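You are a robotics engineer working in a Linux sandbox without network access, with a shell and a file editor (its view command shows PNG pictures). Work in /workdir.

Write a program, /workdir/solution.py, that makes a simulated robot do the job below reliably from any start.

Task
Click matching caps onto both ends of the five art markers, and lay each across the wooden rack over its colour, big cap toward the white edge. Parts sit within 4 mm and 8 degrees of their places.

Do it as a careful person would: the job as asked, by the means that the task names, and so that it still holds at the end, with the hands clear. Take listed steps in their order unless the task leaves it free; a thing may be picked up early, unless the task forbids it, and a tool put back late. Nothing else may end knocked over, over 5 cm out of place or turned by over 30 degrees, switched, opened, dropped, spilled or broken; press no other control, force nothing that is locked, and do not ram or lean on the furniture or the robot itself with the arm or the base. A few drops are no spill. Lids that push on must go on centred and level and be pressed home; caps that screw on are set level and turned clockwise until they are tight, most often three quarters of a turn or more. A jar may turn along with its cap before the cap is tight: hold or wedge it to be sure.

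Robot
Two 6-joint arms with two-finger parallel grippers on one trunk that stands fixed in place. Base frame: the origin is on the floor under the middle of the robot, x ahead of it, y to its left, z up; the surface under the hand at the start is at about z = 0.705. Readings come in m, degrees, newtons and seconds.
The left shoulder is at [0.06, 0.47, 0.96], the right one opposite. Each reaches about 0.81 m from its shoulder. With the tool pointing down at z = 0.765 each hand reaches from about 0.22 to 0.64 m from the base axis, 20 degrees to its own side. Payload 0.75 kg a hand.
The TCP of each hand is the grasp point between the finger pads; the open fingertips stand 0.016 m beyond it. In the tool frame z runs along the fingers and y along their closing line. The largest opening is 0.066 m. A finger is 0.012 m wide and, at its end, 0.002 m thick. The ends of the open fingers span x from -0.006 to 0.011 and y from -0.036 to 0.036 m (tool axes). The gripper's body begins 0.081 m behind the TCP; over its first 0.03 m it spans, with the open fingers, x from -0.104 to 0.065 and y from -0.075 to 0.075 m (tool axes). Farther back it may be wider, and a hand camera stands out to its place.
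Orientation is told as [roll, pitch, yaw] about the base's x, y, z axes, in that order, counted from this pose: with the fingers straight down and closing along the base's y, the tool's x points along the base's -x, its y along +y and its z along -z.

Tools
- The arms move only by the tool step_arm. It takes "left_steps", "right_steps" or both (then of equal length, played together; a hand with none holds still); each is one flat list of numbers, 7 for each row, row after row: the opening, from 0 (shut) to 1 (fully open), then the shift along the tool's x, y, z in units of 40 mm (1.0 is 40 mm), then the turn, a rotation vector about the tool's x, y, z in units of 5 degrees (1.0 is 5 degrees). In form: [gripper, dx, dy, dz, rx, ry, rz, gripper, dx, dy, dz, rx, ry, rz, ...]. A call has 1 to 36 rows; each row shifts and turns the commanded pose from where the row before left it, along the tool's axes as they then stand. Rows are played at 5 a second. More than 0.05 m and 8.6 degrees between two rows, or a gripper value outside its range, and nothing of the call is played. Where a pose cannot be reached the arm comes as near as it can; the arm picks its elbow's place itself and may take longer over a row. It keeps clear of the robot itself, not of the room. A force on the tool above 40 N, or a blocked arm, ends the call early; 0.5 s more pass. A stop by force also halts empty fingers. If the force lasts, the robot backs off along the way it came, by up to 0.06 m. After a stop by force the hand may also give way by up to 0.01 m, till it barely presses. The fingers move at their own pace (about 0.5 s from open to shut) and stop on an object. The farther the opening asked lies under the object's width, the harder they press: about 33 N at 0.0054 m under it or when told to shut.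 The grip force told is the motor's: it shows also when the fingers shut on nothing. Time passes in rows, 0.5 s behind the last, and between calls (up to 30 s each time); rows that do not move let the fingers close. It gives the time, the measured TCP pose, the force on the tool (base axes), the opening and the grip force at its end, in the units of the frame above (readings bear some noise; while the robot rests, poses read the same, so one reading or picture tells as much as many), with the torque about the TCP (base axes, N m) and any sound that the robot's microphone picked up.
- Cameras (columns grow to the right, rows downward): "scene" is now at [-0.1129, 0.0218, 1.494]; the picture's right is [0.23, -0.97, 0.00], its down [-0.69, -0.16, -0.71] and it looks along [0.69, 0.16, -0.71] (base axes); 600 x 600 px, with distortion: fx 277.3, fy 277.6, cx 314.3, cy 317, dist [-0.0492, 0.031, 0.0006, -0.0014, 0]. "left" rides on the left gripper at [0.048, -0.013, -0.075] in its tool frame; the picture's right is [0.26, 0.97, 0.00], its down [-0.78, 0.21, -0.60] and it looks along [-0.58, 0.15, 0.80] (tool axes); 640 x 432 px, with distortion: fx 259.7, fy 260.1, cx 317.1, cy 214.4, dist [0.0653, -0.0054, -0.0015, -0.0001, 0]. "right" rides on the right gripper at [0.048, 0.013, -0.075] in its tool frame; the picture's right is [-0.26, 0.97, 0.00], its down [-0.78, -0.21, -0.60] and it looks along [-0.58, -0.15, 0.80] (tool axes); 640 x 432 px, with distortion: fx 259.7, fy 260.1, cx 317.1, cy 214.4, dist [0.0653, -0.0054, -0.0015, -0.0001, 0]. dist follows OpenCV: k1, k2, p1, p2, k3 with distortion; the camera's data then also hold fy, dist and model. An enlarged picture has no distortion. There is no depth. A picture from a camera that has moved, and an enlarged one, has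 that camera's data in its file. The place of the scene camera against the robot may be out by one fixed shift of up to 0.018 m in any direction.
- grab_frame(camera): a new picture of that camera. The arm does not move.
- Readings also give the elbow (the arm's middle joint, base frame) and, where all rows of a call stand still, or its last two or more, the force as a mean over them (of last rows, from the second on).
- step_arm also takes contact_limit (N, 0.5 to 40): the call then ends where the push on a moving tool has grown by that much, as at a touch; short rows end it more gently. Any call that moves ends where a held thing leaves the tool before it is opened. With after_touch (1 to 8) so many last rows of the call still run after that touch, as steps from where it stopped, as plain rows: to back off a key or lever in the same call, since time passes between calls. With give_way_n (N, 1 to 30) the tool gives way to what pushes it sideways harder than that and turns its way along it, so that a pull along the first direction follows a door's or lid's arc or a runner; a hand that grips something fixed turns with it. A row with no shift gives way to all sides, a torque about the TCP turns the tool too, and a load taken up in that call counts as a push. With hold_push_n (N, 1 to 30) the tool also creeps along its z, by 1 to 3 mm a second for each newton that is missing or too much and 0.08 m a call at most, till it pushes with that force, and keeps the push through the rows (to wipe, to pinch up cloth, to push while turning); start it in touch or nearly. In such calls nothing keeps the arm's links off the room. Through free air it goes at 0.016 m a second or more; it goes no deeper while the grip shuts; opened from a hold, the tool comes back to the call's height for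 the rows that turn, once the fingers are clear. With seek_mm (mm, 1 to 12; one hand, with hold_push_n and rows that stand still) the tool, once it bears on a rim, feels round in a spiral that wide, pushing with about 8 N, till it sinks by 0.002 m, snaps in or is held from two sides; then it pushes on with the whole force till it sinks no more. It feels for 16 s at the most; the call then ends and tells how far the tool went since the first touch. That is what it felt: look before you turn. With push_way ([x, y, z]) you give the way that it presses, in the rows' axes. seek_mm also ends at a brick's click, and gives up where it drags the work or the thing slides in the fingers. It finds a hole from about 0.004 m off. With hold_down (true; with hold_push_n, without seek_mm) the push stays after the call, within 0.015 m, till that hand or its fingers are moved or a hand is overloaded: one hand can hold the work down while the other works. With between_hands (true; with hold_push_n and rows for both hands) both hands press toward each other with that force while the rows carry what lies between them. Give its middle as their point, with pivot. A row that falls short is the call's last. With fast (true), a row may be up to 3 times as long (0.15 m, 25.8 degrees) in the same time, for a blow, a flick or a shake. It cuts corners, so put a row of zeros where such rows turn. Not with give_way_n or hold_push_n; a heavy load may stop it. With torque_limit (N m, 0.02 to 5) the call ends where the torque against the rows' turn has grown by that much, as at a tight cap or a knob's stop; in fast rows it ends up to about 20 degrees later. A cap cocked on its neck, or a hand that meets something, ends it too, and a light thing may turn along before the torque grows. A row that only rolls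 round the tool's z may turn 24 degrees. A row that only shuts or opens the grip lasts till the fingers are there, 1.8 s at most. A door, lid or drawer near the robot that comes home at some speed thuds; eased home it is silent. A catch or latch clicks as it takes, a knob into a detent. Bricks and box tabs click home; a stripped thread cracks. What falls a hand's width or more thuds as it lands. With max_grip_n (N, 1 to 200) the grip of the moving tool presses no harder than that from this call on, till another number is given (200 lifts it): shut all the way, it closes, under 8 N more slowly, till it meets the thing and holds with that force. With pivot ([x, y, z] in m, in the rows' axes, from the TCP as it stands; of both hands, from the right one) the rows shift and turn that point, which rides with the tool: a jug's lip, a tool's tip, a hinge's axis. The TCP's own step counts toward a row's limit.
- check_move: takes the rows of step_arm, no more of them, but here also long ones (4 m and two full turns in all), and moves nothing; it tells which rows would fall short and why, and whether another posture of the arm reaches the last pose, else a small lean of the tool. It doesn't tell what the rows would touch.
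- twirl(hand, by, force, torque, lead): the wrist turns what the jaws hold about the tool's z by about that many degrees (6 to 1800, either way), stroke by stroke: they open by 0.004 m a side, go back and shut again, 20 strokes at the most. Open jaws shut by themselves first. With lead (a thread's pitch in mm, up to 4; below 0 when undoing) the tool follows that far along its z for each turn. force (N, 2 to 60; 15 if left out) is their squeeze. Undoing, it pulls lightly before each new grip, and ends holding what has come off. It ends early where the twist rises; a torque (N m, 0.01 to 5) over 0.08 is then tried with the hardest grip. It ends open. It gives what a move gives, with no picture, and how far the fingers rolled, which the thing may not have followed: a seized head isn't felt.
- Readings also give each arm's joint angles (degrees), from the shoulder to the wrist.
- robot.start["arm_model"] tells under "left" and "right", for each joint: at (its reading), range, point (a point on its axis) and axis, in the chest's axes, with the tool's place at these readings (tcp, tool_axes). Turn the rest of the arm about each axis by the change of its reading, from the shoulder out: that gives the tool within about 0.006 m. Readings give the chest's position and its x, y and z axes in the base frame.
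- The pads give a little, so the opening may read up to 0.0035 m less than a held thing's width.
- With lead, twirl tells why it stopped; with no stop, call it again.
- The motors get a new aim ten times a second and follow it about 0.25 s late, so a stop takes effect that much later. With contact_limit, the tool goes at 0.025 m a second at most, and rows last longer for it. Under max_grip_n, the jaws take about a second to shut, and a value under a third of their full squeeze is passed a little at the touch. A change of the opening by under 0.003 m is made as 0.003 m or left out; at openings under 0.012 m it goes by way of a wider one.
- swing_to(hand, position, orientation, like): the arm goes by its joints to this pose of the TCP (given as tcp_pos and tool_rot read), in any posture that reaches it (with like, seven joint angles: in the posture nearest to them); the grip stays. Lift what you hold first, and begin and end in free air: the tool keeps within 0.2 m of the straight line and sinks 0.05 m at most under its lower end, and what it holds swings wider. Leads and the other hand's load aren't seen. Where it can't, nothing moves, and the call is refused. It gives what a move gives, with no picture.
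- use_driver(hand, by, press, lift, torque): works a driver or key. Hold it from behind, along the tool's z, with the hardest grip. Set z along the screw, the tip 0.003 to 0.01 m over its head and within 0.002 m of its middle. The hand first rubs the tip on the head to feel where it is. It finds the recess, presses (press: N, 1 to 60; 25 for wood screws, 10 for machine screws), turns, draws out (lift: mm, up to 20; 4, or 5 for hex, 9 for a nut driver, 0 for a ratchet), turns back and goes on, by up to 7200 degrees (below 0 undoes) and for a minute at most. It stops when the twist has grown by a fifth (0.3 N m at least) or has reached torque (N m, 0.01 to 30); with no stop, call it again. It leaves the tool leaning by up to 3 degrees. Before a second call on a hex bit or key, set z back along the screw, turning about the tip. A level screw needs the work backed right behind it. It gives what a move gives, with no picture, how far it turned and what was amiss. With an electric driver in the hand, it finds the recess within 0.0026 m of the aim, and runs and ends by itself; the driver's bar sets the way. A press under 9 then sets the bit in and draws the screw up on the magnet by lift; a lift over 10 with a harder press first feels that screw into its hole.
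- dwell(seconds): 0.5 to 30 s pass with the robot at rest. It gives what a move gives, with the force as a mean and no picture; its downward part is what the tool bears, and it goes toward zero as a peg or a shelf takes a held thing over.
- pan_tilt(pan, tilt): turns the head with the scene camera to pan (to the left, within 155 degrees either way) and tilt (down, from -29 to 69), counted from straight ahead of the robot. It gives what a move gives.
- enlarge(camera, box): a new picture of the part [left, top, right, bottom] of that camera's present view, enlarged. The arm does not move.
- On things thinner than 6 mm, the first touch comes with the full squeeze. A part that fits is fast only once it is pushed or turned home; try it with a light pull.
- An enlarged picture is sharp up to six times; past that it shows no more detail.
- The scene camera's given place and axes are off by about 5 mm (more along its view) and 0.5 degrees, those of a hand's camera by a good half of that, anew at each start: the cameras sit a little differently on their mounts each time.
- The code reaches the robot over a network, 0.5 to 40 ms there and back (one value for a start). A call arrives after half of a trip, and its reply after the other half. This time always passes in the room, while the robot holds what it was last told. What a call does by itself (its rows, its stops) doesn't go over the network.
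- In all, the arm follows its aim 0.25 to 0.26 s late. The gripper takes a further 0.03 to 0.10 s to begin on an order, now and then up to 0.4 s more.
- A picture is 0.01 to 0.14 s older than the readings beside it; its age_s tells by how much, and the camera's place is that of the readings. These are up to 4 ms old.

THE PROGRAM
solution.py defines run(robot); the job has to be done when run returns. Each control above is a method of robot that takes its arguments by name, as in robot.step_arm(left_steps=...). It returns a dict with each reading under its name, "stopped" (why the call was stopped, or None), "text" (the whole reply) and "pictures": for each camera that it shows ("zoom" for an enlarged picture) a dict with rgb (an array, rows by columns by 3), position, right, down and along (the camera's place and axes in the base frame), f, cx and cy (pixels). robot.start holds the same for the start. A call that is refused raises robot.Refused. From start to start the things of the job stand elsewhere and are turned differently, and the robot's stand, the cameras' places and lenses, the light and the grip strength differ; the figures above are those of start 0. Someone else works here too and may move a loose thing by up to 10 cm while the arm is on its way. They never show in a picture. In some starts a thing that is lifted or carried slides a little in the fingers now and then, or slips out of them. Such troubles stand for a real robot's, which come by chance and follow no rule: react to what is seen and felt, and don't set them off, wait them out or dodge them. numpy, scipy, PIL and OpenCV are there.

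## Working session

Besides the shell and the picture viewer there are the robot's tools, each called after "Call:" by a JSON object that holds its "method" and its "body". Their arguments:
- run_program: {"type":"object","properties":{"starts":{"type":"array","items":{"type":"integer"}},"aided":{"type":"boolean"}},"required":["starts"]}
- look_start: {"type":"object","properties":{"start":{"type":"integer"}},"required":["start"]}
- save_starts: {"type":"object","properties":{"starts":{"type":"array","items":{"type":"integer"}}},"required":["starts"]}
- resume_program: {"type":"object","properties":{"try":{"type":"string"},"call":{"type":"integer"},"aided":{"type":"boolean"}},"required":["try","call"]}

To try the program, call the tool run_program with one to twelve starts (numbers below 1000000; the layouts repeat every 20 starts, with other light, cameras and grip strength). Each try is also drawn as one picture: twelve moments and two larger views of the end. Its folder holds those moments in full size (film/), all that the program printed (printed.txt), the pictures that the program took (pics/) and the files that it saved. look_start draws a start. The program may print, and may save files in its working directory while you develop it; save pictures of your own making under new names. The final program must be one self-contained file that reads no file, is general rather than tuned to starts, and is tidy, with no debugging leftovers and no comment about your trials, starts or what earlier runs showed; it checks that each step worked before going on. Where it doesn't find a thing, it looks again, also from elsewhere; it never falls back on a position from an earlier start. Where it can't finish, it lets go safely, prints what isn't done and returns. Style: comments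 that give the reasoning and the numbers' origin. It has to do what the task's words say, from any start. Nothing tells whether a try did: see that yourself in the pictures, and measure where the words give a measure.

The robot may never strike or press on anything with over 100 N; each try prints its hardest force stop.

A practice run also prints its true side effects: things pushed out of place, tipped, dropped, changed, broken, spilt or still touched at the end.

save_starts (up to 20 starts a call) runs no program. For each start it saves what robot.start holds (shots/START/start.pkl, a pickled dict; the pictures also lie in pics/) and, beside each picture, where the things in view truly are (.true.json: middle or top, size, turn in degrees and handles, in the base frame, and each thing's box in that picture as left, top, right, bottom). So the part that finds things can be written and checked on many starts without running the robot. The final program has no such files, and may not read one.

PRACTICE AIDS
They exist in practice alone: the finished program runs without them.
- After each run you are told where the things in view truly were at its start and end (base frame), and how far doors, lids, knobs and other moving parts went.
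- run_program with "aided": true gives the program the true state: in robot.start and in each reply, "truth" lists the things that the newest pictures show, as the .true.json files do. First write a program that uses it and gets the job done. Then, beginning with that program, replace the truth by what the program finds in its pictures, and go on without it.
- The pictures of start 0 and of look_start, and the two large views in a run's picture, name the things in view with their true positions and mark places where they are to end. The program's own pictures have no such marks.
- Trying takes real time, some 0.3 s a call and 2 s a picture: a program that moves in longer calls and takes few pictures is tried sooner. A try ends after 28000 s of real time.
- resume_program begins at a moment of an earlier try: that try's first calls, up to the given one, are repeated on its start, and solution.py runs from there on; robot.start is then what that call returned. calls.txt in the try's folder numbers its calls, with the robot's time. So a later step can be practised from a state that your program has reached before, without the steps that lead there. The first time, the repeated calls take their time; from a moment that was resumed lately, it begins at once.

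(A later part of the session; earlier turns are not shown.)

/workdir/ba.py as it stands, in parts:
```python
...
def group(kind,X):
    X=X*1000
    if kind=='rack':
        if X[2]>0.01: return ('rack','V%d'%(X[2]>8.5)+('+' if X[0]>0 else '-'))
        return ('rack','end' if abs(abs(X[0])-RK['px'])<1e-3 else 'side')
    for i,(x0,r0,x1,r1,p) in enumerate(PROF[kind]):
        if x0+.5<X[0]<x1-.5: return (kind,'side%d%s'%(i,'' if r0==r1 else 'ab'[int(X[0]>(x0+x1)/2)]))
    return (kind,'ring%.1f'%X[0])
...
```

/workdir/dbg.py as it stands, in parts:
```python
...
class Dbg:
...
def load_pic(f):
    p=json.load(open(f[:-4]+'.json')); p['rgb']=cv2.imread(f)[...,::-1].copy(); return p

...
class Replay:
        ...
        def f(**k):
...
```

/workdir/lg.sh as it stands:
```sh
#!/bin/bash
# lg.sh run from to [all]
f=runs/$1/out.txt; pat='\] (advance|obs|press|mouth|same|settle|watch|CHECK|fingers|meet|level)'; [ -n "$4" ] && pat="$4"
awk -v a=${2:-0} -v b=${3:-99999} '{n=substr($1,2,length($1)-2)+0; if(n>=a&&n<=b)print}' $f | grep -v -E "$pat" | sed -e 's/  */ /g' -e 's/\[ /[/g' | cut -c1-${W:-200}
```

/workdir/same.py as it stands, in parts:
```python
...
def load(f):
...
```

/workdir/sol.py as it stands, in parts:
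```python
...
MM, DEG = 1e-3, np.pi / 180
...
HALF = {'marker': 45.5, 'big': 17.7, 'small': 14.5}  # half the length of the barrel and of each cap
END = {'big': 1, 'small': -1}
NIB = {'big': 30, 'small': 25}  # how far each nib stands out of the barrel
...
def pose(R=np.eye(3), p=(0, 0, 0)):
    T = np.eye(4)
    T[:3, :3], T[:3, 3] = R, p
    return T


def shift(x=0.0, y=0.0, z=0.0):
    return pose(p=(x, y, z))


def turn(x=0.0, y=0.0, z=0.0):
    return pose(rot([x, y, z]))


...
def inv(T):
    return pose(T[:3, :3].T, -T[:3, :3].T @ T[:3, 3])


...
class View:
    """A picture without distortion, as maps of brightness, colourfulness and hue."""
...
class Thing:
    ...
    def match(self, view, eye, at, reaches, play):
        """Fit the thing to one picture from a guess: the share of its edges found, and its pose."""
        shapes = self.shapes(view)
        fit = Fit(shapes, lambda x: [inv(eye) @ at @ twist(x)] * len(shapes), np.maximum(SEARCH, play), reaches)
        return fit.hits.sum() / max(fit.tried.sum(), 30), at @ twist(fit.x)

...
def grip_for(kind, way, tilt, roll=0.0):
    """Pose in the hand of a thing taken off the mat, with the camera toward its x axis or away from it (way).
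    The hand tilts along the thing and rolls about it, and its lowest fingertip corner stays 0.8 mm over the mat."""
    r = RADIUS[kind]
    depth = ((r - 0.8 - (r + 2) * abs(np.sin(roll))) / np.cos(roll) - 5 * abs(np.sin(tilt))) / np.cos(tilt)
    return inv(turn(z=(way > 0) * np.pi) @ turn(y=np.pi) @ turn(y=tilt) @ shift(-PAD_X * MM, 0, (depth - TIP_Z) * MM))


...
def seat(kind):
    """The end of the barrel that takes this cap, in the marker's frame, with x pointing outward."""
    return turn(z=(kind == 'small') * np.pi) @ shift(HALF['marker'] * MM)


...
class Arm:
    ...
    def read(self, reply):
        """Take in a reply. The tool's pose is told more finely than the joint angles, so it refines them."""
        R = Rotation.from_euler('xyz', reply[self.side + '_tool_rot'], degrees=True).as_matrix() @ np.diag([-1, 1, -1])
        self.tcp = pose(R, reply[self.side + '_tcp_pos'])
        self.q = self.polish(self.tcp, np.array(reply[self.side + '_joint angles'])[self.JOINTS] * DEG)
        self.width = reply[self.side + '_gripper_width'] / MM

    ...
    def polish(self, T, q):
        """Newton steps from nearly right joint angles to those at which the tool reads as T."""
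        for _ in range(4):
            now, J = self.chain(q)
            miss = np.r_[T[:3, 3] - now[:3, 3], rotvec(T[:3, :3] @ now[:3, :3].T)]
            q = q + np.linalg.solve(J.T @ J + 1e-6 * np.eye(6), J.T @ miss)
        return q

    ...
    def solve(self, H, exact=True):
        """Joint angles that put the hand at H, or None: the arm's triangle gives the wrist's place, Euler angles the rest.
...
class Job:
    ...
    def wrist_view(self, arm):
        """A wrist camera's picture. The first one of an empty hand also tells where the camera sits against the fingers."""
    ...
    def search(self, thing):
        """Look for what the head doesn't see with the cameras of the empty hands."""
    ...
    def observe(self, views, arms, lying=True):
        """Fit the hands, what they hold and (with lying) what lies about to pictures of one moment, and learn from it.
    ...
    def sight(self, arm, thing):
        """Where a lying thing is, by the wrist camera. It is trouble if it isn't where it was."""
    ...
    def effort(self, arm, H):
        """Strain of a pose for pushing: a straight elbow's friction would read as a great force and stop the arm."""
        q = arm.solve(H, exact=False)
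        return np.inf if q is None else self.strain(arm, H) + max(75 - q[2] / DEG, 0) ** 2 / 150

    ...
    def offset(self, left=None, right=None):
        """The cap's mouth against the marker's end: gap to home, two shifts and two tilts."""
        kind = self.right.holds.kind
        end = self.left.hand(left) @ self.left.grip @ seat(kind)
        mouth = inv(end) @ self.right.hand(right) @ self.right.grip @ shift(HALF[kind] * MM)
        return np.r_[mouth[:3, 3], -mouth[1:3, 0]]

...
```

View /workdir/m.png

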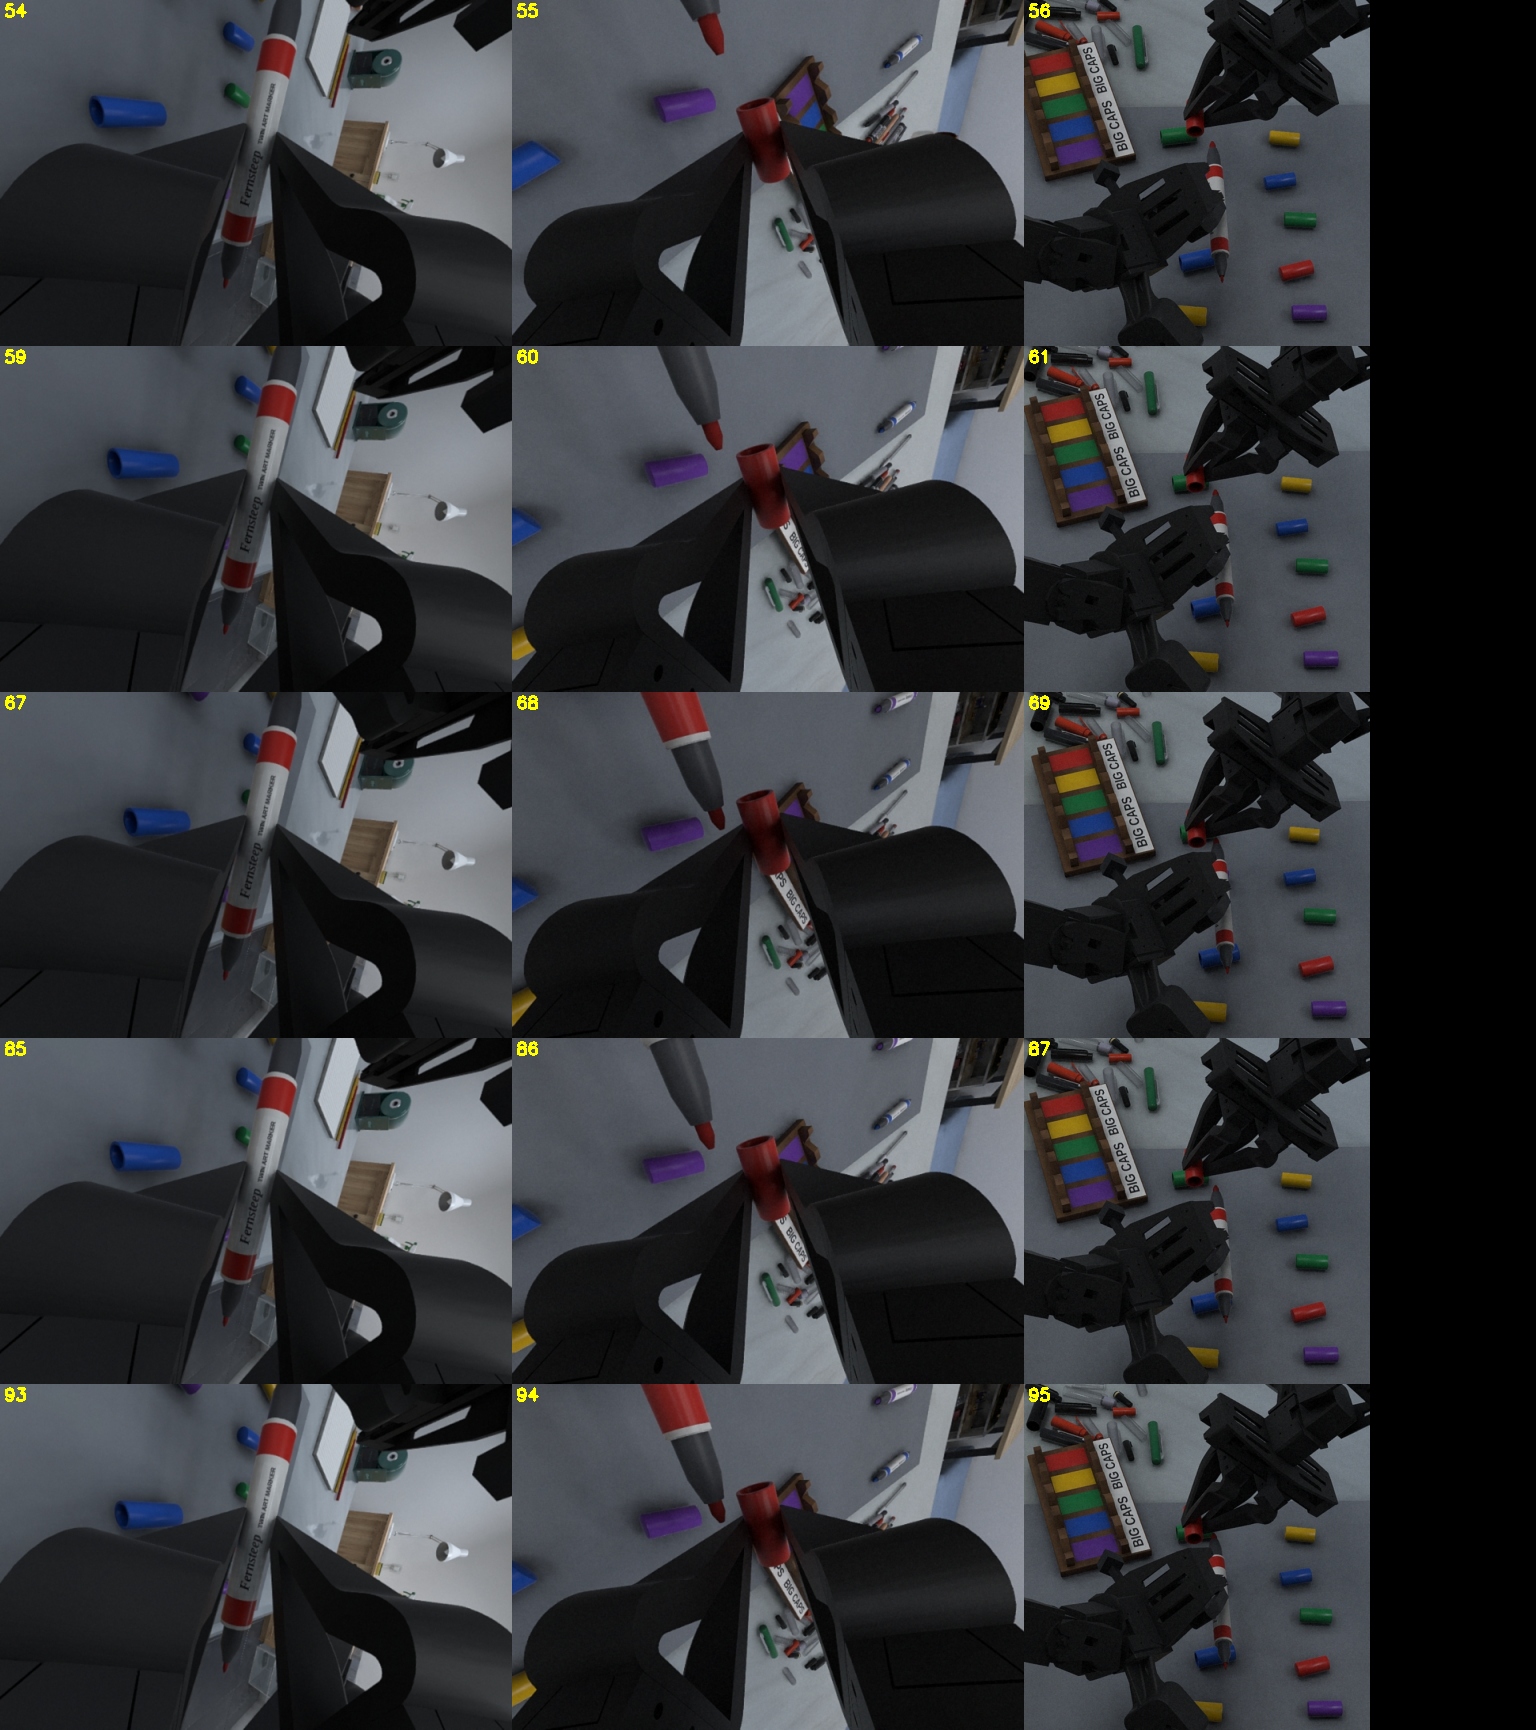

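View /workdir/m2.png

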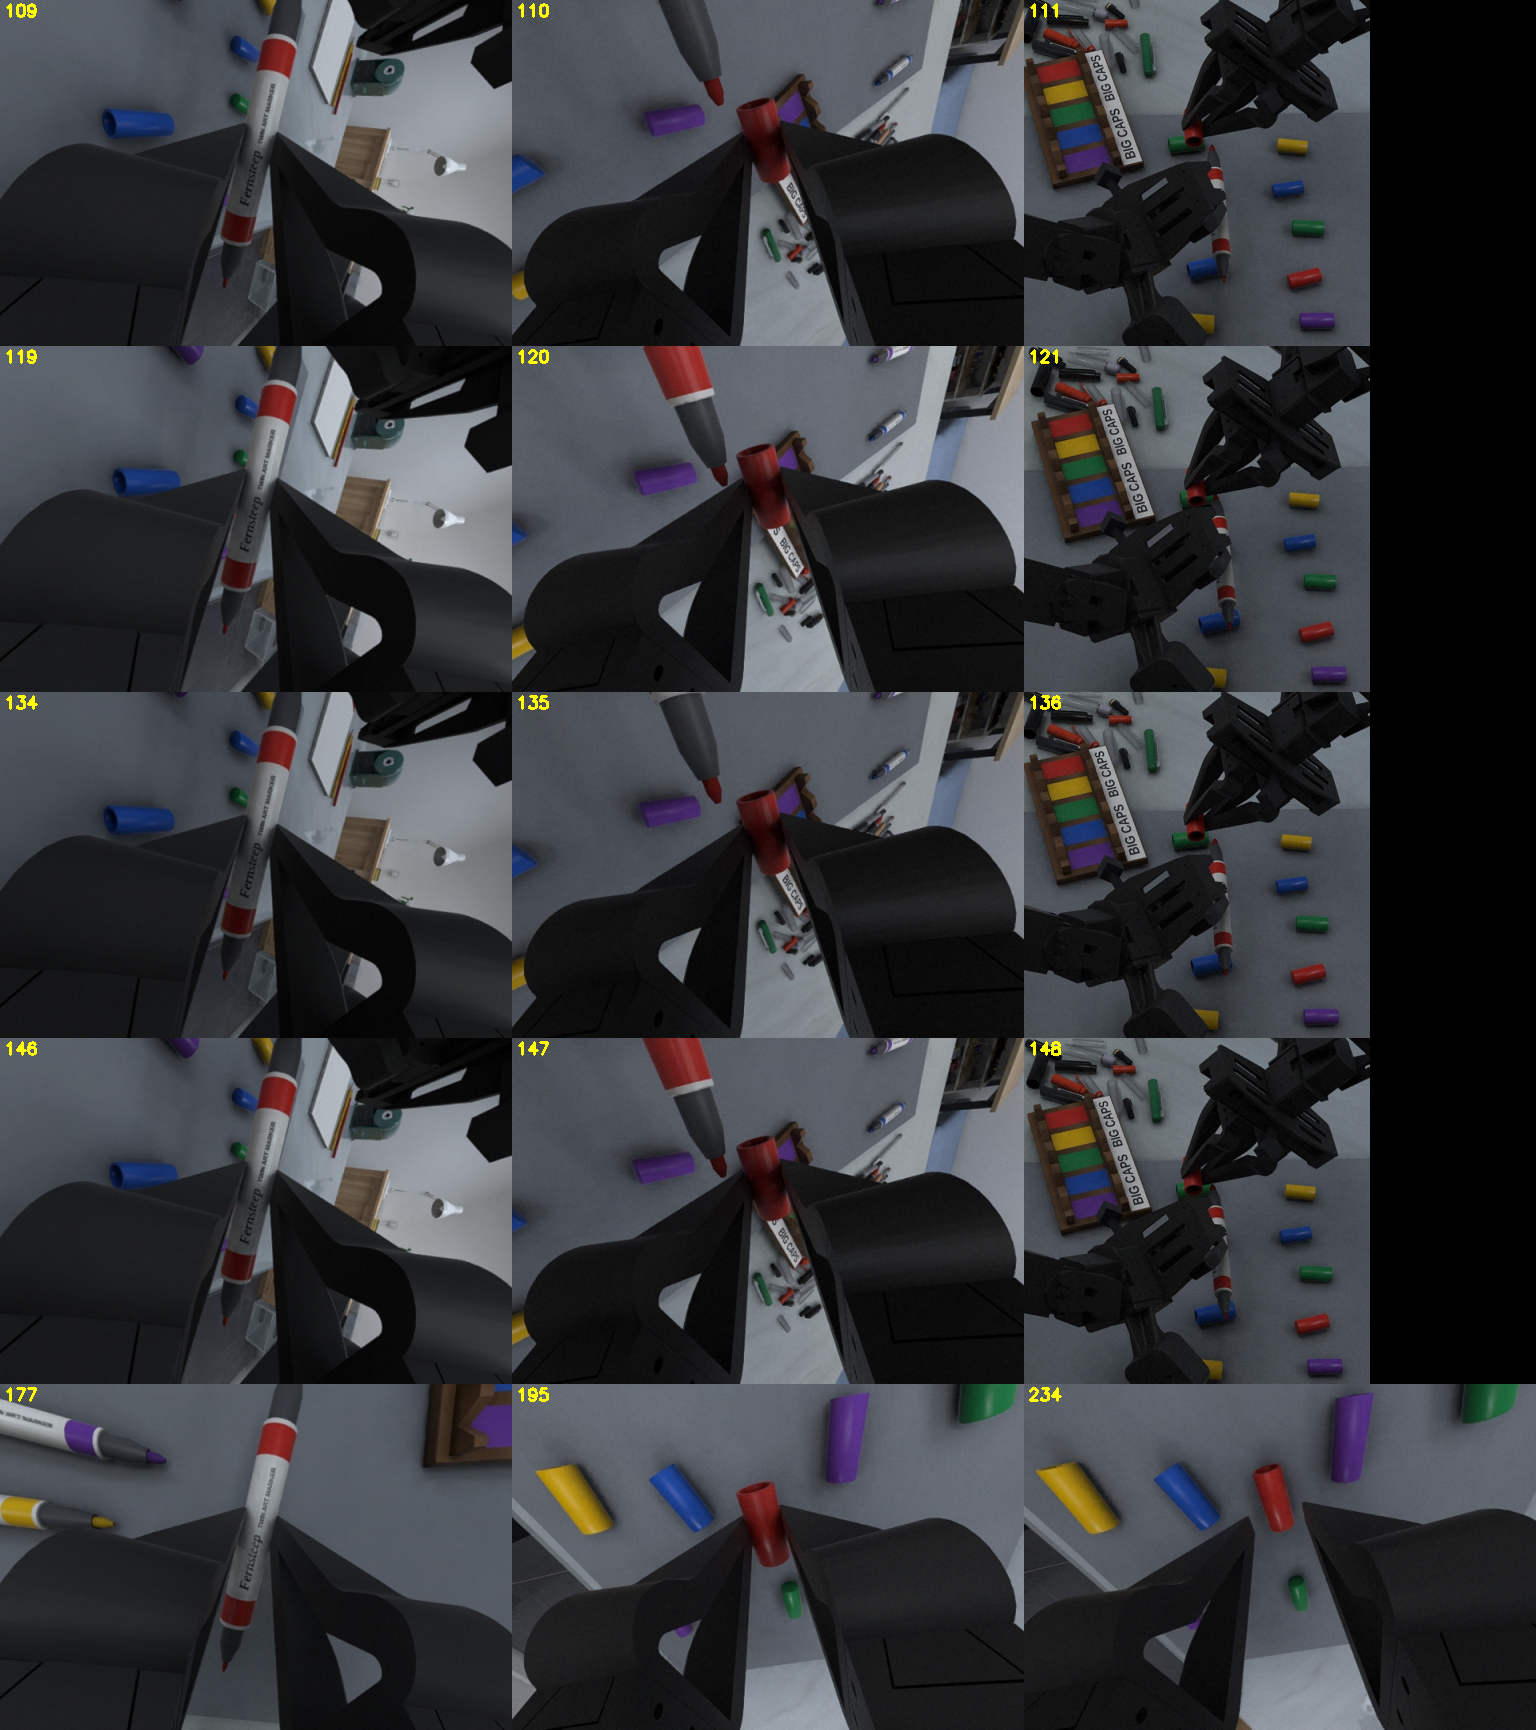

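```bash
cd /workdir && python3 pc.py 035_start105 m.png 3 0.7 29 35 219 223 229 240 && for f in 033 042 251 256 262 274; do cat runs/035_start105/pics/${f}_*.json | cut -c1-170; echo; done; cat rs.py | head -40
```

```text
208 208
{"position": [0.489, 0.3908, 0.8539], "right": [-0.9617, -0.2499, 0.1126], "down": [-0.24, 0.9661, 0.095], "along": [-0.1325, 0.0643, -0.9891], "f": 259.7, "cx": 317.1, "

{"position": [0.4931, 0.3708, 0.8993], "right": [-0.9627, -0.2427, 0.1194], "down": [-0.2346, 0.9689, 0.0782], "along": [-0.1347, 0.0472, -0.9897], "f": 259.7, "cx": 317.

{"position": [0.2923, 0.1892, 0.8854], "right": [-0.316, 0.9416, -0.1169], "down": [0.5334, 0.2782, 0.7988], "along": [0.7846, 0.19, -0.5901], "f": 259.7, "cx": 317.1, "c

{"position": [0.3776, 0.2318, 0.8484], "right": [0.3037, -0.9414, 0.1468], "down": [-0.9465, -0.2805, 0.1594], "along": [-0.1089, -0.1873, -0.9763], "f": 259.7, "cx": 317

{"position": [0.3943, 0.2336, 0.8852], "right": [0.3004, -0.9399, 0.1624], "down": [-0.9465, -0.2727, 0.1728], "along": [-0.1182, -0.2056, -0.9715], "f": 259.7, "cx": 317

{"position": [0.4384, -0.0297, 0.8803], "right": [0.9662, -0.2448, -0.0808], "down": [-0.1602, -0.8156, 0.556], "along": [-0.202, -0.5243, -0.8273], "f": 259.7, "cx": 317

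from rk import *
import sol
res={}
def meas(v,T,tag,rack):
    eye=inv(T)[:3,3]; sg=np.sign(eye[0]); side='near' if eye[0]>.033 else 'far' if eye[0]<-.033 else 'mid'; acc={}
    for _,ed,c in rack.shapes(v):
        X,p,n,w,_=find_edges(v,T,ed(eye),c,3)
        if not len(X): continue
        ray=np.c_[(p-v.centre)/v.f,np.ones(len(p))]@T[:3,:3]; Q=(eye-ray*(eye[2]-X[:,2:])/ray[:,2:])/MM; X=X/MM; D=Q-X
        px=np.sum((v.pixel(apply(T,X*MM))-p)*n,1)*norm(eye)/v.f/MM
        if c is None: cl={'out':abs(X[:,0]-sol.STRIP_OUT)<.01,'in':abs(X[:,0]-sol.STRIP_IN)<.01,'end':abs(abs(X[:,1])-STRIP_Y)<.01}
        else: cl={'farend':abs(X[:,0]+sg*22)<.01,'nearend':abs(X[:,0]-sg*22)<.01,'notch':X[:,2]>1,'long':(X[:,2]<1)&(abs(X[:,0])<21.9)}
        for k,m in cl.items(): acc.setdefault(k,[]).extend(px[m])
    for k,a in acc.items():
        if len(a)>6: res.setdefault((tag,side,k),[]).append(round(float(np.median(a)),1))
def scene(run,n0=None):
    P=pics(run); j=ck(run,n0 or 20); j=j if j.rack.pose is not None else ck(run,190)
    ns=sorted(n for n in P if P[n][0]['cam']=='scene' and n<=(n0 or 9999)); ns=ns[-3:] if n0 else ns[:3]
    tiles=[{**P[n][0]['pic'],'rgb':cv2.imread(P[n][1])[...,::-1].copy()} for n in ns]
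    j.picture=lambda *a,it=iter(tiles):next(it); return P,j,j.overview()
if __name__=='__main__':
  for run in sorted(glob.glob('runs/025*')+glob.glob('runs/023*')):
    run=run[5:]; P,j,v=scene(run); rack=j.rack; rack.has=set(); T=inv(j.head)@rack.pose
    fit=Fit(rack.shapes(v),lambda x:[T@twist(x)]*6,np.maximum(SEARCH,np.array([1,1,.1,3,2,1])*UNITS),(5,3,2)); meas(v,T@twist(fit.x),'scene',rack); print(run,fit.x/UNITS,fit.hits,fit.tried)
    for n,(e,f) in P.items():
        if e['cam']=='scene' or n>140 or n<20: continue
        eye=e['hand'][e['cam']]@e['eye'][e['cam']]; T=inv(eye)@rack.pose
        if norm(T[:3,3])>.25: continue
        v=view(e,f); fit=Fit(rack.shapes(v),lambda x:[T@twist(x)]*6,np.r_[[8*MM]*3,[2*DEG]*3],(14,8,5,3,2))
        if fit.hits[:5].sum()>120 and fit.hits[5]>40: meas(v,T@twist(fit.x),'wrist',rack)
  for k in sorted(res): print(k,round(np.median(res[k]),2),res[k][:14])
```

View /workdir/m.png

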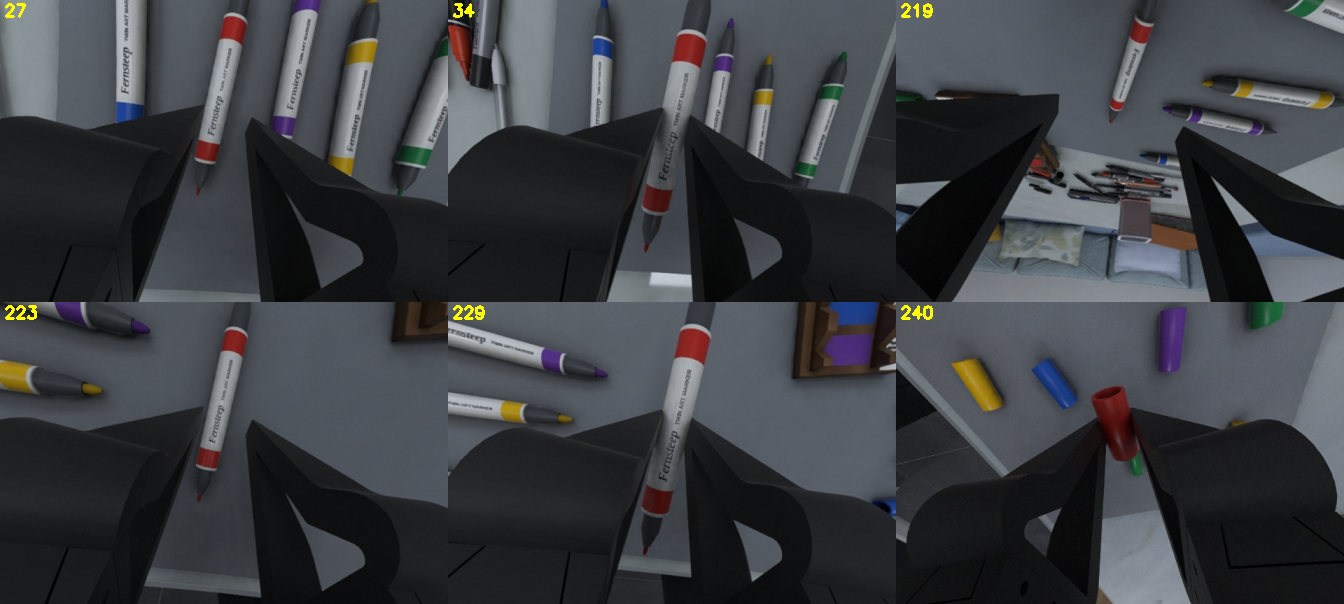

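```bash
cd /workdir && cat > mt.py <<'EOF'
from dbg import *
j=pickle.load(open('runs/036_start105/ck9.pkl','rb'))
import glob
j2=pickle.load(open(sorted(glob.glob('runs/036_start105/ck*.pkl'),key=lambda f:int(f.split('ck')[-1][:-4]))[-1],'rb'))
for j in (j,j2):
  L,R=j.arms
  print('err',L.error[:6]/DEG,R.error[:6]/DEG)
  for kind in END:
    for way in (1,-1):
        row=[]
        for tilt in range(-35,36,5):
            L.grip=grip_for('marker',way,tilt*DEG); R.grip=grip_for(kind,1,0); options=[]
            for x, y, yaw in product((0.39, 0.36, 0.33, 0.3), (0, -0.04, 0.04), range(-30, 31, 10)):
                end = shift(x, y, 0.8) @ turn(z=yaw * DEG)
                cap = end @ turn(x=45 * DEG) @ shift((NIB[kind] + 25 + HALF[kind]) * MM) @ turn(z=np.pi)
                hands = {L: end @ turn(x=-48 * DEG) @ inv(seat(kind)) @ inv(L.grip), R: cap @ inv(R.grip)}
                detour = ((x - 0.39) / 0.08) ** 2 + (y / 0.06) ** 2 + (yaw / 12) ** 2
                options.append((sum(j.effort(arm, H) for arm, H in hands.items()) + detour, hands,(x,y,yaw)))
            c,h,w=min(options,key=first)
            pre=[a.solve(shift(0, 0.07 * a.outward, 0.02) @ H) is not None for a,H in h.items()]
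            row.append(f'{c:.0f}{"" if all(pre) else "!"}')
        print(kind,way,row)
  L.grip=grip_for('marker',1,0)
  for kind in END:
        row=[]
        for tilt in range(-35,36,5):
            R.grip=grip_for(kind,1,tilt*DEG); options=[]
            for x, y, yaw in product((0.39, 0.36, 0.33, 0.3), (0, -0.04, 0.04), range(-30, 31, 10)):
                end = shift(x, y, 0.8) @ turn(z=yaw * DEG)
                cap = end @ turn(x=45 * DEG) @ shift((NIB[kind] + 25 + HALF[kind]) * MM) @ turn(z=np.pi)
                hands = {L: end @ turn(x=-48 * DEG) @ inv(seat(kind)) @ inv(L.grip), R: cap @ inv(R.grip)}
                detour = ((x - 0.39) / 0.08) ** 2 + (y / 0.06) ** 2 + (yaw / 12) ** 2
                options.append((sum(j.effort(arm, H) for arm, H in hands.items()) + detour, hands,(x,y,yaw)))
            c,h,w=min(options,key=first)
            pre=[a.solve(shift(0, 0.07 * a.outward, 0.02) @ H) is not None for a,H in h.items()]
            row.append(f'{c:.0f}{"" if all(pre) else "!"}')
        print('cap',kind,row)
EOF
python3 mt.py
```

```text
err [0. 0. 0. 0. 0. 0.] [0. 0. 0. 0. 0. 0.]
big 1 ['2', '1', '1', '1', '0', '0', '0', '0', '0', '0', '0', '0', '1', '2', '3']
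big -1 ['0', '0', '1', '0', '0', '0', '0', '0', '0', '0', '0', '0', '0', '0', '0']
small 1 ['0', '0', '1', '0', '0', '0', '0', '0', '0', '0', '0', '0', '0', '0', '0']
small -1 ['2', '1', '1', '1', '0', '0', '0', '0', '0', '0', '0', '0', '1', '2', '3']
cap big ['0!', '0', '0', '0', '0', '0', '0', '0', '0', '0', '1', '1', '1', '1', '2']
cap small ['0!', '0', '0', '0', '0', '0', '0', '0', '0', '0', '0', '1', '1', '1', '2']
err [ 0.71  0.56 -0.25 -4.49  0.85  0.44] [ 2.53  0.49 -0.22 -5.19 -0.77  4.78]
big 1 ['2', '1', '1', '1', '1', '0', '0', '0', '0', '0', '0', '0', '1', '0', '0']
big -1 ['0', '0', '1', '0', '0', '0', '0', '0', '0', '0', '0', '0', '0', '0', '0']
small 1 ['0', '0!', '1', '0', '0', '0', '0', '0', '0', '0', '0', '0', '0', '0', '0']
small -1 ['2', '1', '1', '1', '1', '0', '0', '0', '0', '0', '0', '0', '1', '0', '0']
cap big ['0!', '0', '0', '0', '0', '0', '0', '0', '0', '0', '1', '1', '1', '2', '2']
cap small ['0!', '0', '0', '0', '0', '0', '0', '0', '0', '0', '1', '1', '1', '2', '2']
```

```bash
cd /workdir && cat > r105.py <<'EOF'
from dbg import *
import sys
def load(n):
    f,=glob.glob(f'runs/035_start105/pics/{n:03d}_*.png'); return load_pic(f)
def setup(draw=True):
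    os.makedirs('tmp/r105',exist_ok=True)
    j=pickle.load(open('runs/036_start105/ck9.pkl','rb')); log={e['n']:e for e in pickle.load(open('runs/036_start105/log.pkl','rb'))['log']}
    nominal={a.side:a.eye.copy() for a in j.arms}
    pics={n:load(n) for n in (15,20,28,33,42,50,59,67,68,69,72,73,74,81,82,83,102,103,104)}
    os.chdir('tmp/r105'); d=Dbg(draw); d.out=sys.stdout
    def at(arm,n,like):
        p=pics[n]; arm.tcp=View(p,arm.side).pose@inv(nominal[arm.side]); arm.q=arm.polish(arm.tcp,arm.polish(arm.tcp,log[like]['q'][arm.side])); d.n=n
    def feed(*ns):
        it=iter(ns); j.picture=lambda *a:pics[next(it)]
    L,R=j.arms; m=j.markers[0]; big=j.caps['big','red']; small=j.caps['small','red']
    L.width=R.width=66
    at(R,15,12); feed(15); j.sight(R,big)
    at(R,20,16); feed(20); j.sight(R,small)
    at(L,28,23); feed(28); j.sight(L,m)
    at(L,33,28); feed(33); j.sight(L,m)
    L.holds,L.grip=m,grip_for('marker',-1,30*DEG)
    at(L,42,34); feed(42); j.observe([j.wrist_view(L)],[L])
    at(R,50,41); feed(50); j.sight(R,big)
    R.holds,R.grip=big,grip_for('big',1,5*DEG)
    at(R,59,47); feed(59); j.observe([j.wrist_view(R)],[R])
    def watch(n,afresh):
        at(L,n,53); at(R,n+1,53); feed(n,n+1,n+2); print('before',j.offset()[:3]/MM); j.watch(afresh)
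    return j,watch
if __name__=='__main__':
    j,watch=setup()
    watch(67,True); watch(72,True); watch(81,False); watch(102,True)
EOF
python3 r105.py 2>&1 | cut -c1-330
```

```text
[15] fingers right [25] [72] [ 0.88  1.14  1.04 -0.    0.    0.  ]
[15] obs right [-10.66  22.43   9.72   2.04   2.25  -0.9 ]  hits 673 737
[15] sight big red cap 1.0 [ 0.1   0.18 -0.    0.    0.   -0.67]
[15] mouth big red cap False 1.12
[15] mouth big purple cap False 1.15
[20] fingers right [72] [72] [ 0.96  1.15  1.02  0.    0.05 -0.03]
[20] obs right [ 2.17  1.3  -5.66 -1.51 -2.23  1.69]  hits 292 315
[20] sight small red cap 1.0 [-0.09  0.21  0.    0.   -0.    0.19]
[20] mouth small red cap True 1.3
[20] mouth small green cap True 1.09
[20] mouth small blue cap True 1.18
[20] mouth small purple cap True 1.45
[28] fingers left [41] [72] [ 2.4  -0.63 -3.68 -0.04  0.01  0.05]
[28] sight red marker 0 False
Traceback (most recent call last):
  File "/workdir/r105.py", line 30, in <module>
    j,watch=setup()
            ~~~~~^^
  File "/workdir/r105.py", line 19, in setup
    at(L,28,23); feed(28); j.sight(L,m)
                           ~~~~~~~^^^^^
  File "/workdir/sol.py", line 1211, in sight
    raise Trouble(f'the {thing} is not where it was')
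sol.Trouble: the red marker is not where it was
```

```bash
cd /workdir && python3 - <<'EOF'
s=open('r105.py').read()
s=s.replace("arm.q=arm.polish(arm.tcp,arm.polish(arm.tcp,log[like]['q'][arm.side])); d.n=n","e=arm.error; arm.error=0*e; q=arm.solve(arm.tcp); arm.error=e; arm.q=q; d.n=n")
open('r105.py','w').write(s)
EOF
python3 r105.py 2>&1 | cut -c1-330; grep -n fingers runs/036_start105/out.txt; python3 pc.py 035_start105 m.png 2 0.9 13 17 23 27
```

```text
[15] fingers right [25] [72] [ 0.88  1.14  1.04 -0.    0.    0.  ]
[15] obs right [-10.66  22.43   9.72   2.04   2.25  -0.9 ]  hits 673 737
[15] sight big red cap 1.0 [ 0.1   0.18 -0.    0.    0.   -0.67]
[15] mouth big red cap False 1.12
[15] mouth big purple cap False 1.15
[20] fingers right [72] [72] [ 0.96  1.15  1.02  0.    0.05 -0.03]
[20] obs right [ 2.17  1.3  -5.66 -1.51 -2.23  1.69]  hits 292 315
[20] sight small red cap 1.0 [-0.09  0.21  0.    0.   -0.    0.19]
[20] mouth small red cap True 1.3
[20] mouth small green cap True 1.09
[20] mouth small blue cap True 1.18
[20] mouth small purple cap True 1.45
[28] fingers left [41] [72] [ 2.4  -0.63 -3.68 -0.04  0.01  0.05]
[28] obs left [  8.68 -31.36   2.31   2.37   3.15   3.15]  hits 594 818
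[28] sight red marker 0.72 [-0.38  0.55  0.   -0.   -0.01 -0.27]
[33] fingers left [0] [72] [0. 0. 0. 0. 0. 0.]
[33] obs left [-3.56  2.31  1.51  0.31 -0.37  0.29]  hits 488 645
[33] sight red marker 0.69 [ 0.07  0.33 -0.    0.    0.01 -0.09]
[42] obs left [ 0.2   0.83 -0.58 -0.05  0.12  0.02]  <red marker> [-0.34 -0.47 -1.36 -1.45 -0.16] l83/172 hits 523 707
[50] obs right [-0.61 -1.08  2.74 -0.68 -0.62  0.09]  hits 358 436
[50] sight big red cap 0.95 [ 0.16  0.22 -0.   -0.   -0.   -0.28]
[59] obs right [ 0.44 -0.38 -0.03 -0.04 -0.08  0.06]  <big red cap> [-0.36 -0.02  0.39  1.26  0.01] r55/66 hits 371 470
before [-140.15   -0.26   -0.55]
[68] obs left [-2.3   7.53 -2.93 -1.7   0.61 -1.23]  right [1.48 1.39 0.33 0.47 0.32 0.11]  <red marker> [ 0.21  0.05 -0.28 -0.68  0.42] l75/169 r0/6 s4/188 <big red cap> [ 0.06  0.27 -0.3  -0.13 -0.01] r42/62 s34/75 hits 1222 2496
[68] stage [-141.91   -8.21   -0.31] [-0.25  0.28]
[68] obs left [ 0.42 -0.41  0.14 -0.01 -0.02 -0.06]  right [ 0.39  0.73  0.01  0.   -0.   -0.01]  <red marker> [ 0.04  0.    0.   -0.19  0.04] l75/170 r0/7 s6/188 <big red cap> [ 0.11 -0.07 -0.3   0.71 -0.23] r44/61 s35/75 hits 160 501
[68] watch [-140.98   -7.2     0.47] [-0.93  0.78]
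before [-127.09   -4.18    6.8 ]
[73] obs left [-0.12  0.24 -0.06 -0.1  -0.1  -0.08]  right [-0.22 -0.79  0.12  0.08 -0.02  0.01]  <red marker> [-0.1   0.08  0.05  0.32  0.04] l76/170 r0/26 s5/188 <big red cap> [-0.25 -0.12  0.6  -1.34 -0.35] r45/61 s35/75 hits 1267 2529
[73] stage [-127.8    -5.75    5.7 ] [1.58 3.71]
[73] obs left [ 1.51  1.04  0.23  0.   -0.    0.01]  right [ 0.3   0.33 -0.04  0.   -0.01 -0.  ]  <red marker> [ 0.04  0.    0.01 -0.21  0.06] l76/170 r0/28 s4/188 <big red cap> [ 0.04  0.   -0.15  0.21 -0.08] r45/61 s34/75 hits 159 522
[73] watch [-125.97   -6.59    5.63] [1.33 4.02]
before [-111.5    -1.84    9.67]
[82] obs left [ 0.02  0.54 -1.16  0.02  0.01 -0.01]  right [-0.47 -0.23  0.44  0.    0.   -0.01]  <red marker> [-0.41 -0.03 -0.27  1.79 -0.32] l63/169 r6/55 s6/188 <big red cap> [ 0.01  0.18 -0.13  0.33  0.39] r44/57 s31/75 hits 150 544
[82] watch [-113.29   -2.23    6.66] [-0.01  1.66]
before [-124.99   -4.08    6.31]
[103] obs left [-0.44  0.35 -0.49 -0.18  0.01 -0.21]  right [ 0.4   0.12 -0.63  0.05 -0.03  0.  ]  <red marker> [ 0.13  0.01  0.14 -0.64  0.17] l72/171 r0/29 s4/188 <big red cap> [-0.   -0.06  0.15 -0.62 -0.12] r46/62 s33/75 hits 1312 2589
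[103] stage [-125.     -4.21    7.03] [0.75 3.05]
[103] obs left [-0.16 -0.62 -0.43  0.    0.01 -0.01]  right [ 0.33  0.39 -0.03  0.   -0.   -0.01]  <red marker> [ 0.24  0.01  0.14 -0.92  0.2 ] l76/170 r0/30 s5/188 <big red cap> [ 0.03 -0.01 -0.15  0.45 -0.01] r48/62 s35/75 hits 164 525
[103] watch [-124.58   -3.45    8.31] [0.14 4.  ]
38:[13] fingers right [27] [72] [ 0.84  1.11  1.2  -0.01 -0.    0.  ]
43:[17] fingers right [72] [72] [ 0.89  1.13  1.17  0.    0.05 -0.04]
50:[24] fingers left [72] [72] [ 2.45 -0.55 -3.43 -0.13  0.04  0.25]
208 208
```

```bash
cd /workdir && sed -i "s/grip_for('marker',-1,30\*DEG)/grip_for('marker',1,30*DEG)/" r105.py && python3 r105.py 2>&1 | cut -c1-330 | tail -n +13
```

```text
[28] fingers left [41] [72] [ 2.4  -0.63 -3.68 -0.04  0.01  0.05]
[28] obs left [  8.68 -31.36   2.31   2.37   3.15   3.15]  hits 594 818
[28] sight red marker 0.72 [-0.38  0.55  0.   -0.   -0.01 -0.27]
[33] fingers left [0] [72] [0. 0. 0. 0. 0. 0.]
[33] obs left [-3.56  2.31  1.51  0.31 -0.37  0.29]  hits 488 645
[33] sight red marker 0.69 [ 0.07  0.33 -0.    0.    0.01 -0.09]
[42] obs left [ 0.2   0.83 -0.58 -0.05  0.12  0.02]  <red marker> [-0.61 -0.43 -1.13 -0.52 -0.31] l120/163 hits 560 698
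[50] obs right [-0.61 -1.08  2.74 -0.68 -0.62  0.09]  hits 358 436
[50] sight big red cap 0.95 [ 0.16  0.22 -0.   -0.   -0.   -0.28]
[59] obs right [ 0.44 -0.38 -0.03 -0.04 -0.08  0.06]  <big red cap> [-0.36 -0.02  0.39  1.26  0.01] r55/66 hits 371 470
before [49.23  0.09 -1.76]
[68] obs left [-2.73  8.6  -0.8  -1.93  0.65 -1.48]  right [1.43 1.36 0.36 0.46 0.34 0.1 ]  <red marker> [-0.63  0.03 -0.94  2.34 -0.03] l106/160 r0/13 s3/188 <big red cap> [ 0.07  0.27 -0.3  -0.17 -0.01] r42/62 s34/75 hits 1273 2495
[68] stage [51.35  8.29 -4.66] [-0.36 -3.69]
[68] obs left [ 1.11  1.64  0.73  0.01 -0.    0.03]  right [ 0.4   0.71  0.01  0.   -0.   -0.01]  <red marker> [-0.01  0.01 -0.01  0.04 -0.03] l104/160 r0/16 s10/188 <big red cap> [ 0.12 -0.04 -0.3   0.71 -0.24] r45/62 s35/75 hits 194 501
[68] watch [49.59  9.36 -4.04] [ 0.32 -3.42]
before [36.2   6.4   3.27]
[73] obs left [-0.46 -0.37  0.29 -0.07 -0.4  -0.27]  right [-0.32 -0.85  0.19  0.04  0.01  0.01]  <red marker> [ 0.04  0.01  0.06 -0.3   0.08] l104/160 r0/34 s11/188 <big red cap> [-0.26 -0.15  0.61 -1.34 -0.35] r45/61 s35/75 hits 1329 2516
[73] stage [36.96  7.15  3.82] [-2.35  0.41]
[73] obs left [-2.7   5.28  4.18  0.02  0.    0.03]  right [-0.43 -0.32  0.42  0.   -0.    0.02]  <red marker> [ 0.52  0.04  0.3  -1.94  0.31] l93/160 r35/36 s97/188 <big red cap> [ 0.03 -0.02 -0.09  0.02 -0.14] r45/61 s35/75 hits 305 520
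[73] watch [36.75 13.26 11.15] [-2.06  2.46]
before [22.31  8.6  15.49]
[82] obs left [-0.07  0.11 -0.12 -0.01  0.    0.03]  right [ 0.41  0.44 -0.37  0.    0.01 -0.05]  <red marker> [ 0.04 -0.03 -0.1   0.02  0.08] l88/159 r57/64 s92/188 <big red cap> [-0.02  0.21 -0.03 -0.08  0.43] r44/57 s30/75 hits 311 543
[82] watch [22.06  8.37 16.01] [-0.72  1.87]
before [33.77 10.2  15.71]
[103] obs left [ 0.53 -0.77  1.47  0.02 -0.04  0.39]  right [-0.08 -0.46 -0.36 -0.15  0.09  0.06]  <red marker> [-0.15  0.04  0.04  0.3  -0.01] l90/160 r25/43 s88/188 <big red cap> [ 0.02 -0.02  0.18 -1.05  0.02] r44/63 s30/75 hits 1536 2577
[103] stage [32.77 10.1  16.03] [-1.52  2.12]
[103] obs left [-0.19  0.06  0.04  0.01 -0.   -0.04]  right [-1.23 -0.78  1.1   0.   -0.    0.01]  <red marker> [ 0.08 -0.03 -0.05 -0.1  -0.03] l88/160 r37/38 s85/188 <big red cap> [ 0.06 -0.08 -0.22  0.55 -0.2 ] r47/62 s31/75 hits 288 523
[103] watch [33.98 10.89 15.42] [-1.06  2.46]
```

```bash
cd /workdir && cat > st.py <<'EOF'
import glob,re,numpy as np,collections
np.set_printoptions(precision=2,suppress=True,linewidth=200)
R=collections.defaultdict(list)
for f in sorted(glob.glob('runs/0[23]*/out.txt')):
    run=f.split('/')[1]
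    if run<'026': continue
    L=open(f).read().splitlines(); loc=[];sg=[];sc=[]
    for i,l in enumerate(L):
        if re.match(r'\[\d+\] watch',l):
            o=L[i-1]; gap=float(re.search(r'watch \[ *(-?[\d.]+)',l).group(1))
            m=re.search(r'marker> \[[^\]]*\]((?: [lrs]\d+/\d+)+)',o); c=re.search(r'cap> \[[^\]]*\]((?: [lrs]\d+/\d+)+)',o)
            for tag,g in (('m',m),('c',c)):
                d={k:(int(h),int(t)) for k,h,t in re.findall(r'([lrs])(\d+)/(\d+)',g.group(1))} if g else {}
                for k in 'lrs': h,t=d.get(k,(0,0)); R[tag+k,'far' if gap>42 else 'mid' if gap>27.5 else 'near' if gap>15 else 'in'].append((h/max(t,1),h,t,run,l[:6]))
        m=re.match(r'\[6\] locate \w+ marker \[([^\]]*)\]',l)
        if m: loc.append(max(map(float,m.group(1).split())))
        m=re.search(r'sight \w+ marker ([\d.]+)',l)
        if m: sg.append(float(m.group(1)))
        m=re.search(r'sight \w+ \w+ cap ([\d.]+)',l)
        if m: sc.append(float(m.group(1)))
    if loc: print(run,'locate',min(loc),'sight',np.array(sorted(sg)[:3]),'caps',np.array(sorted(sc)[:2]))
for k in sorted(R):
    v=sorted(R[k]); print(k,len(v),'share',np.percentile([x[0] for x in v],[0,2,10,50]),'hits',np.percentile([x[1] for x in v],[0,2,10,50]),[x[1:] for x in v[:3]] if k[0] in('mr','ms') else '')
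EOF
python3 st.py; bash lg.sh 036_start105 150 215 | grep -v locate
```

```text
028_start0 locate 0.74 sight [0.55 0.59 0.72] caps [0.96 1.  ]
028_start1 locate 0.85 sight [0.7  0.72 0.76] caps [0.89 0.92]
028_start17 locate 0.84 sight [0.46 0.51 0.64] caps [0.89 0.94]
028_start2 locate 0.79 sight [0.69 0.75 0.78] caps [0.98 0.99]
028_start4 locate 0.72 sight [0.67 0.71 0.8 ] caps [0.94 0.96]
028_start9 locate 0.84 sight [0.77 0.78 0.78] caps [0.94 0.97]
029_start0 locate 0.73 sight [0.73 0.8  0.85] caps [0.97 0.98]
029_start1 locate 0.85 sight [0.69 0.73 0.84] caps [0.87 0.95]
029_start17 locate 0.82 sight [0.78 0.78 0.84] caps [0.92 0.94]
029_start6 locate 0.69 sight [0.76 0.77 0.81] caps [0.89 0.97]
029_start7 locate 0.71 sight [0.79 0.8  0.85] caps [0.97 1.  ]
029_start8 locate 0.7 sight [0.68 0.68 0.7 ] caps [0.91 0.94]
033_start14 locate 0.59 sight [0.74 0.77 0.79] caps [0.89 0.97]
033_start16 locate 0.83 sight [0.69 0.79 0.84] caps [1. 1.]
033_start19 locate 0.81 sight [0.72 0.76 0.77] caps [1. 1.]
034_start23 locate 0.59 sight [0.01 0.05 0.06] caps [0. 0.]
034_start31 locate 0.68 sight [0.03 0.68 0.69] caps [0.96 0.97]
034_start38 locate 0.67 sight [0.03 0.72 0.75] caps [0.   0.89]
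036_start105 locate 0.58 sight [0.48 0.65 0.84] caps [0.95 1.  ]
('cl', 'far') 20 share [0. 0. 0. 0.] hits [0. 0. 0. 0.] 
('cl', 'in') 215 share [0.   0.   0.   0.26] hits [ 0.  0.  0. 10.] 
('cl', 'mid') 191 share [0. 0. 0. 0.] hits [0. 0. 0. 0.] 
('cl', 'near') 192 share [0. 0. 0. 0.] hits [0. 0. 0. 0.] 
('cr', 'far') 20 share [0.42 0.45 0.5  0.68] hits [32.   32.38 36.6  40.  ] 
('cr', 'in') 215 share [0.22 0.31 0.39 0.56] hits [14.  18.  21.4 29. ] 
('cr', 'mid') 191 share [0.35 0.43 0.5  0.71] hits [22. 25. 31. 39.] 
('cr', 'near') 192 share [0.19 0.33 0.43 0.6 ] hits [12.   17.64 24.   34.  ] 
('cs', 'far') 20 share [0.23 0.23 0.29 0.37] hits [17.   17.38 20.7  27.5 ] 
('cs', 'in') 215 share [0.01 0.03 0.06 0.16] hits [ 1.    2.28  4.   11.  ] 
('cs', 'mid') 191 share [0.03 0.09 0.24 0.35] hits [ 2.   6.8 15.  24. ] 
('cs', 'near') 192 share [0.   0.07 0.12 0.24] hits [ 0.    4.82  9.   17.5 ] 
('ml', 'far') 20 share [0.4  0.44 0.61 0.69] hits [ 56.    57.14  86.9  104.  ] 
('ml', 'in') 215 share [0.38 0.46 0.51 0.63] hits [49.   62.28 69.   91.  ] 
('ml', 'mid') 191 share [0.4  0.47 0.56 0.69] hits [ 50.   60.8  79.  102. ] 
('ml', 'near') 192 share [0.36 0.48 0.53 0.67] hits [47.   62.28 74.   97.  ] 
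('mr', 'far') 20 share [0.29 0.34 0.63 0.9 ] hits [ 2.   2.   4.7 12. ] [(2, 7, '034_start38', '[90] w'), (6, 14, '033_start19', '[56] w'), (11, 17, '028_start0', '[58] w')]
('mr', 'in') 215 share [0.43 0.49 0.52 0.59] hits [33.   37.28 40.4  47.  ] [(36, 83, '028_start0', '[719] '), (33, 75, '029_start0', '[630] '), (40, 85, '029_start8', '[542] ')]
('mr', 'mid') 191 share [0.14 0.26 0.49 0.82] hits [ 5.   8.8 18.  31. ] [(6, 42, '032_start7', '[423] '), (5, 25, '033_start19', '[1065]'), (9, 43, '030_start7', '[422] ')]
('mr', 'near') 192 share [0.33 0.4  0.56 0.73] hits [19.  22.  33.1 45. ] [(19, 57, '028_start0', '[511] '), (20, 59, '028_start0', '[539] '), (20, 58, '033_start19', '[823] ')]
('ms', 'far') 20 share [0.49 0.52 0.59 0.69] hits [ 93.    97.18 110.3  130.5 ] [(93, 188, '029_start6', '[55] w'), (104, 188, '033_start19', '[56] w'), (111, 188, '029_start7', '[53] w')]
('ms', 'in') 215 share [0.32 0.4  0.46 0.59] hits [ 63.    76.28  88.   113.  ] [(63, 198, '029_start1', '[133] '), (69, 198, '028_start1', '[130] '), (69, 188, '033_start19', '[86] w')]
('ms', 'mid') 191 share [0.37 0.41 0.54 0.68] hits [ 74.   81.4 104.  132. ] [(74, 198, '029_start1', '[299] '), (78, 198, '028_start1', '[113] '), (78, 198, '028_start4', '[142] ')]
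('ms', 'near') 192 share [0.33 0.4  0.52 0.64] hits [ 65.    79.28  97.   124.  ] [(65, 198, '029_start1', '[125] '), (73, 198, '029_start17', '[692] '), (75, 198, '028_start1', '[121] ')]
[151] sight rack 0.74 [0.51 -0.37 0.27 -0.36 -0.91 -0.36]
[165] stances 0.84 0.59
[165] misfit [0.62 inf inf inf inf]
[168] sight big yellow cap 1.0 [-0.03 0.62 0.01 -0. -0. -0.26]
[171] sight small yellow cap 1.0 [-0.39 -0.51 -0. 0. 0. -0.89]
[173] plan yellow marker left 1.8 tilt 25 way 1 roll 0
[177] sight yellow marker 0.48 [0.41 -0.04 -0. -0. -0. -0.01]
[177] PRINT the yellow marker is not where it was: looking again
[189] stances 0.84 0.59
[189] misfit [0.65 inf inf inf inf]
[194] plan yellow marker left 1.8 tilt 25 way 1 roll 0
[198] sight yellow marker 0.84 [0.27 -0.36 -0.01 -0. 0. 0.51]
[211] plan big yellow cap right 0.0 tilt 0 way 1 roll 0
```

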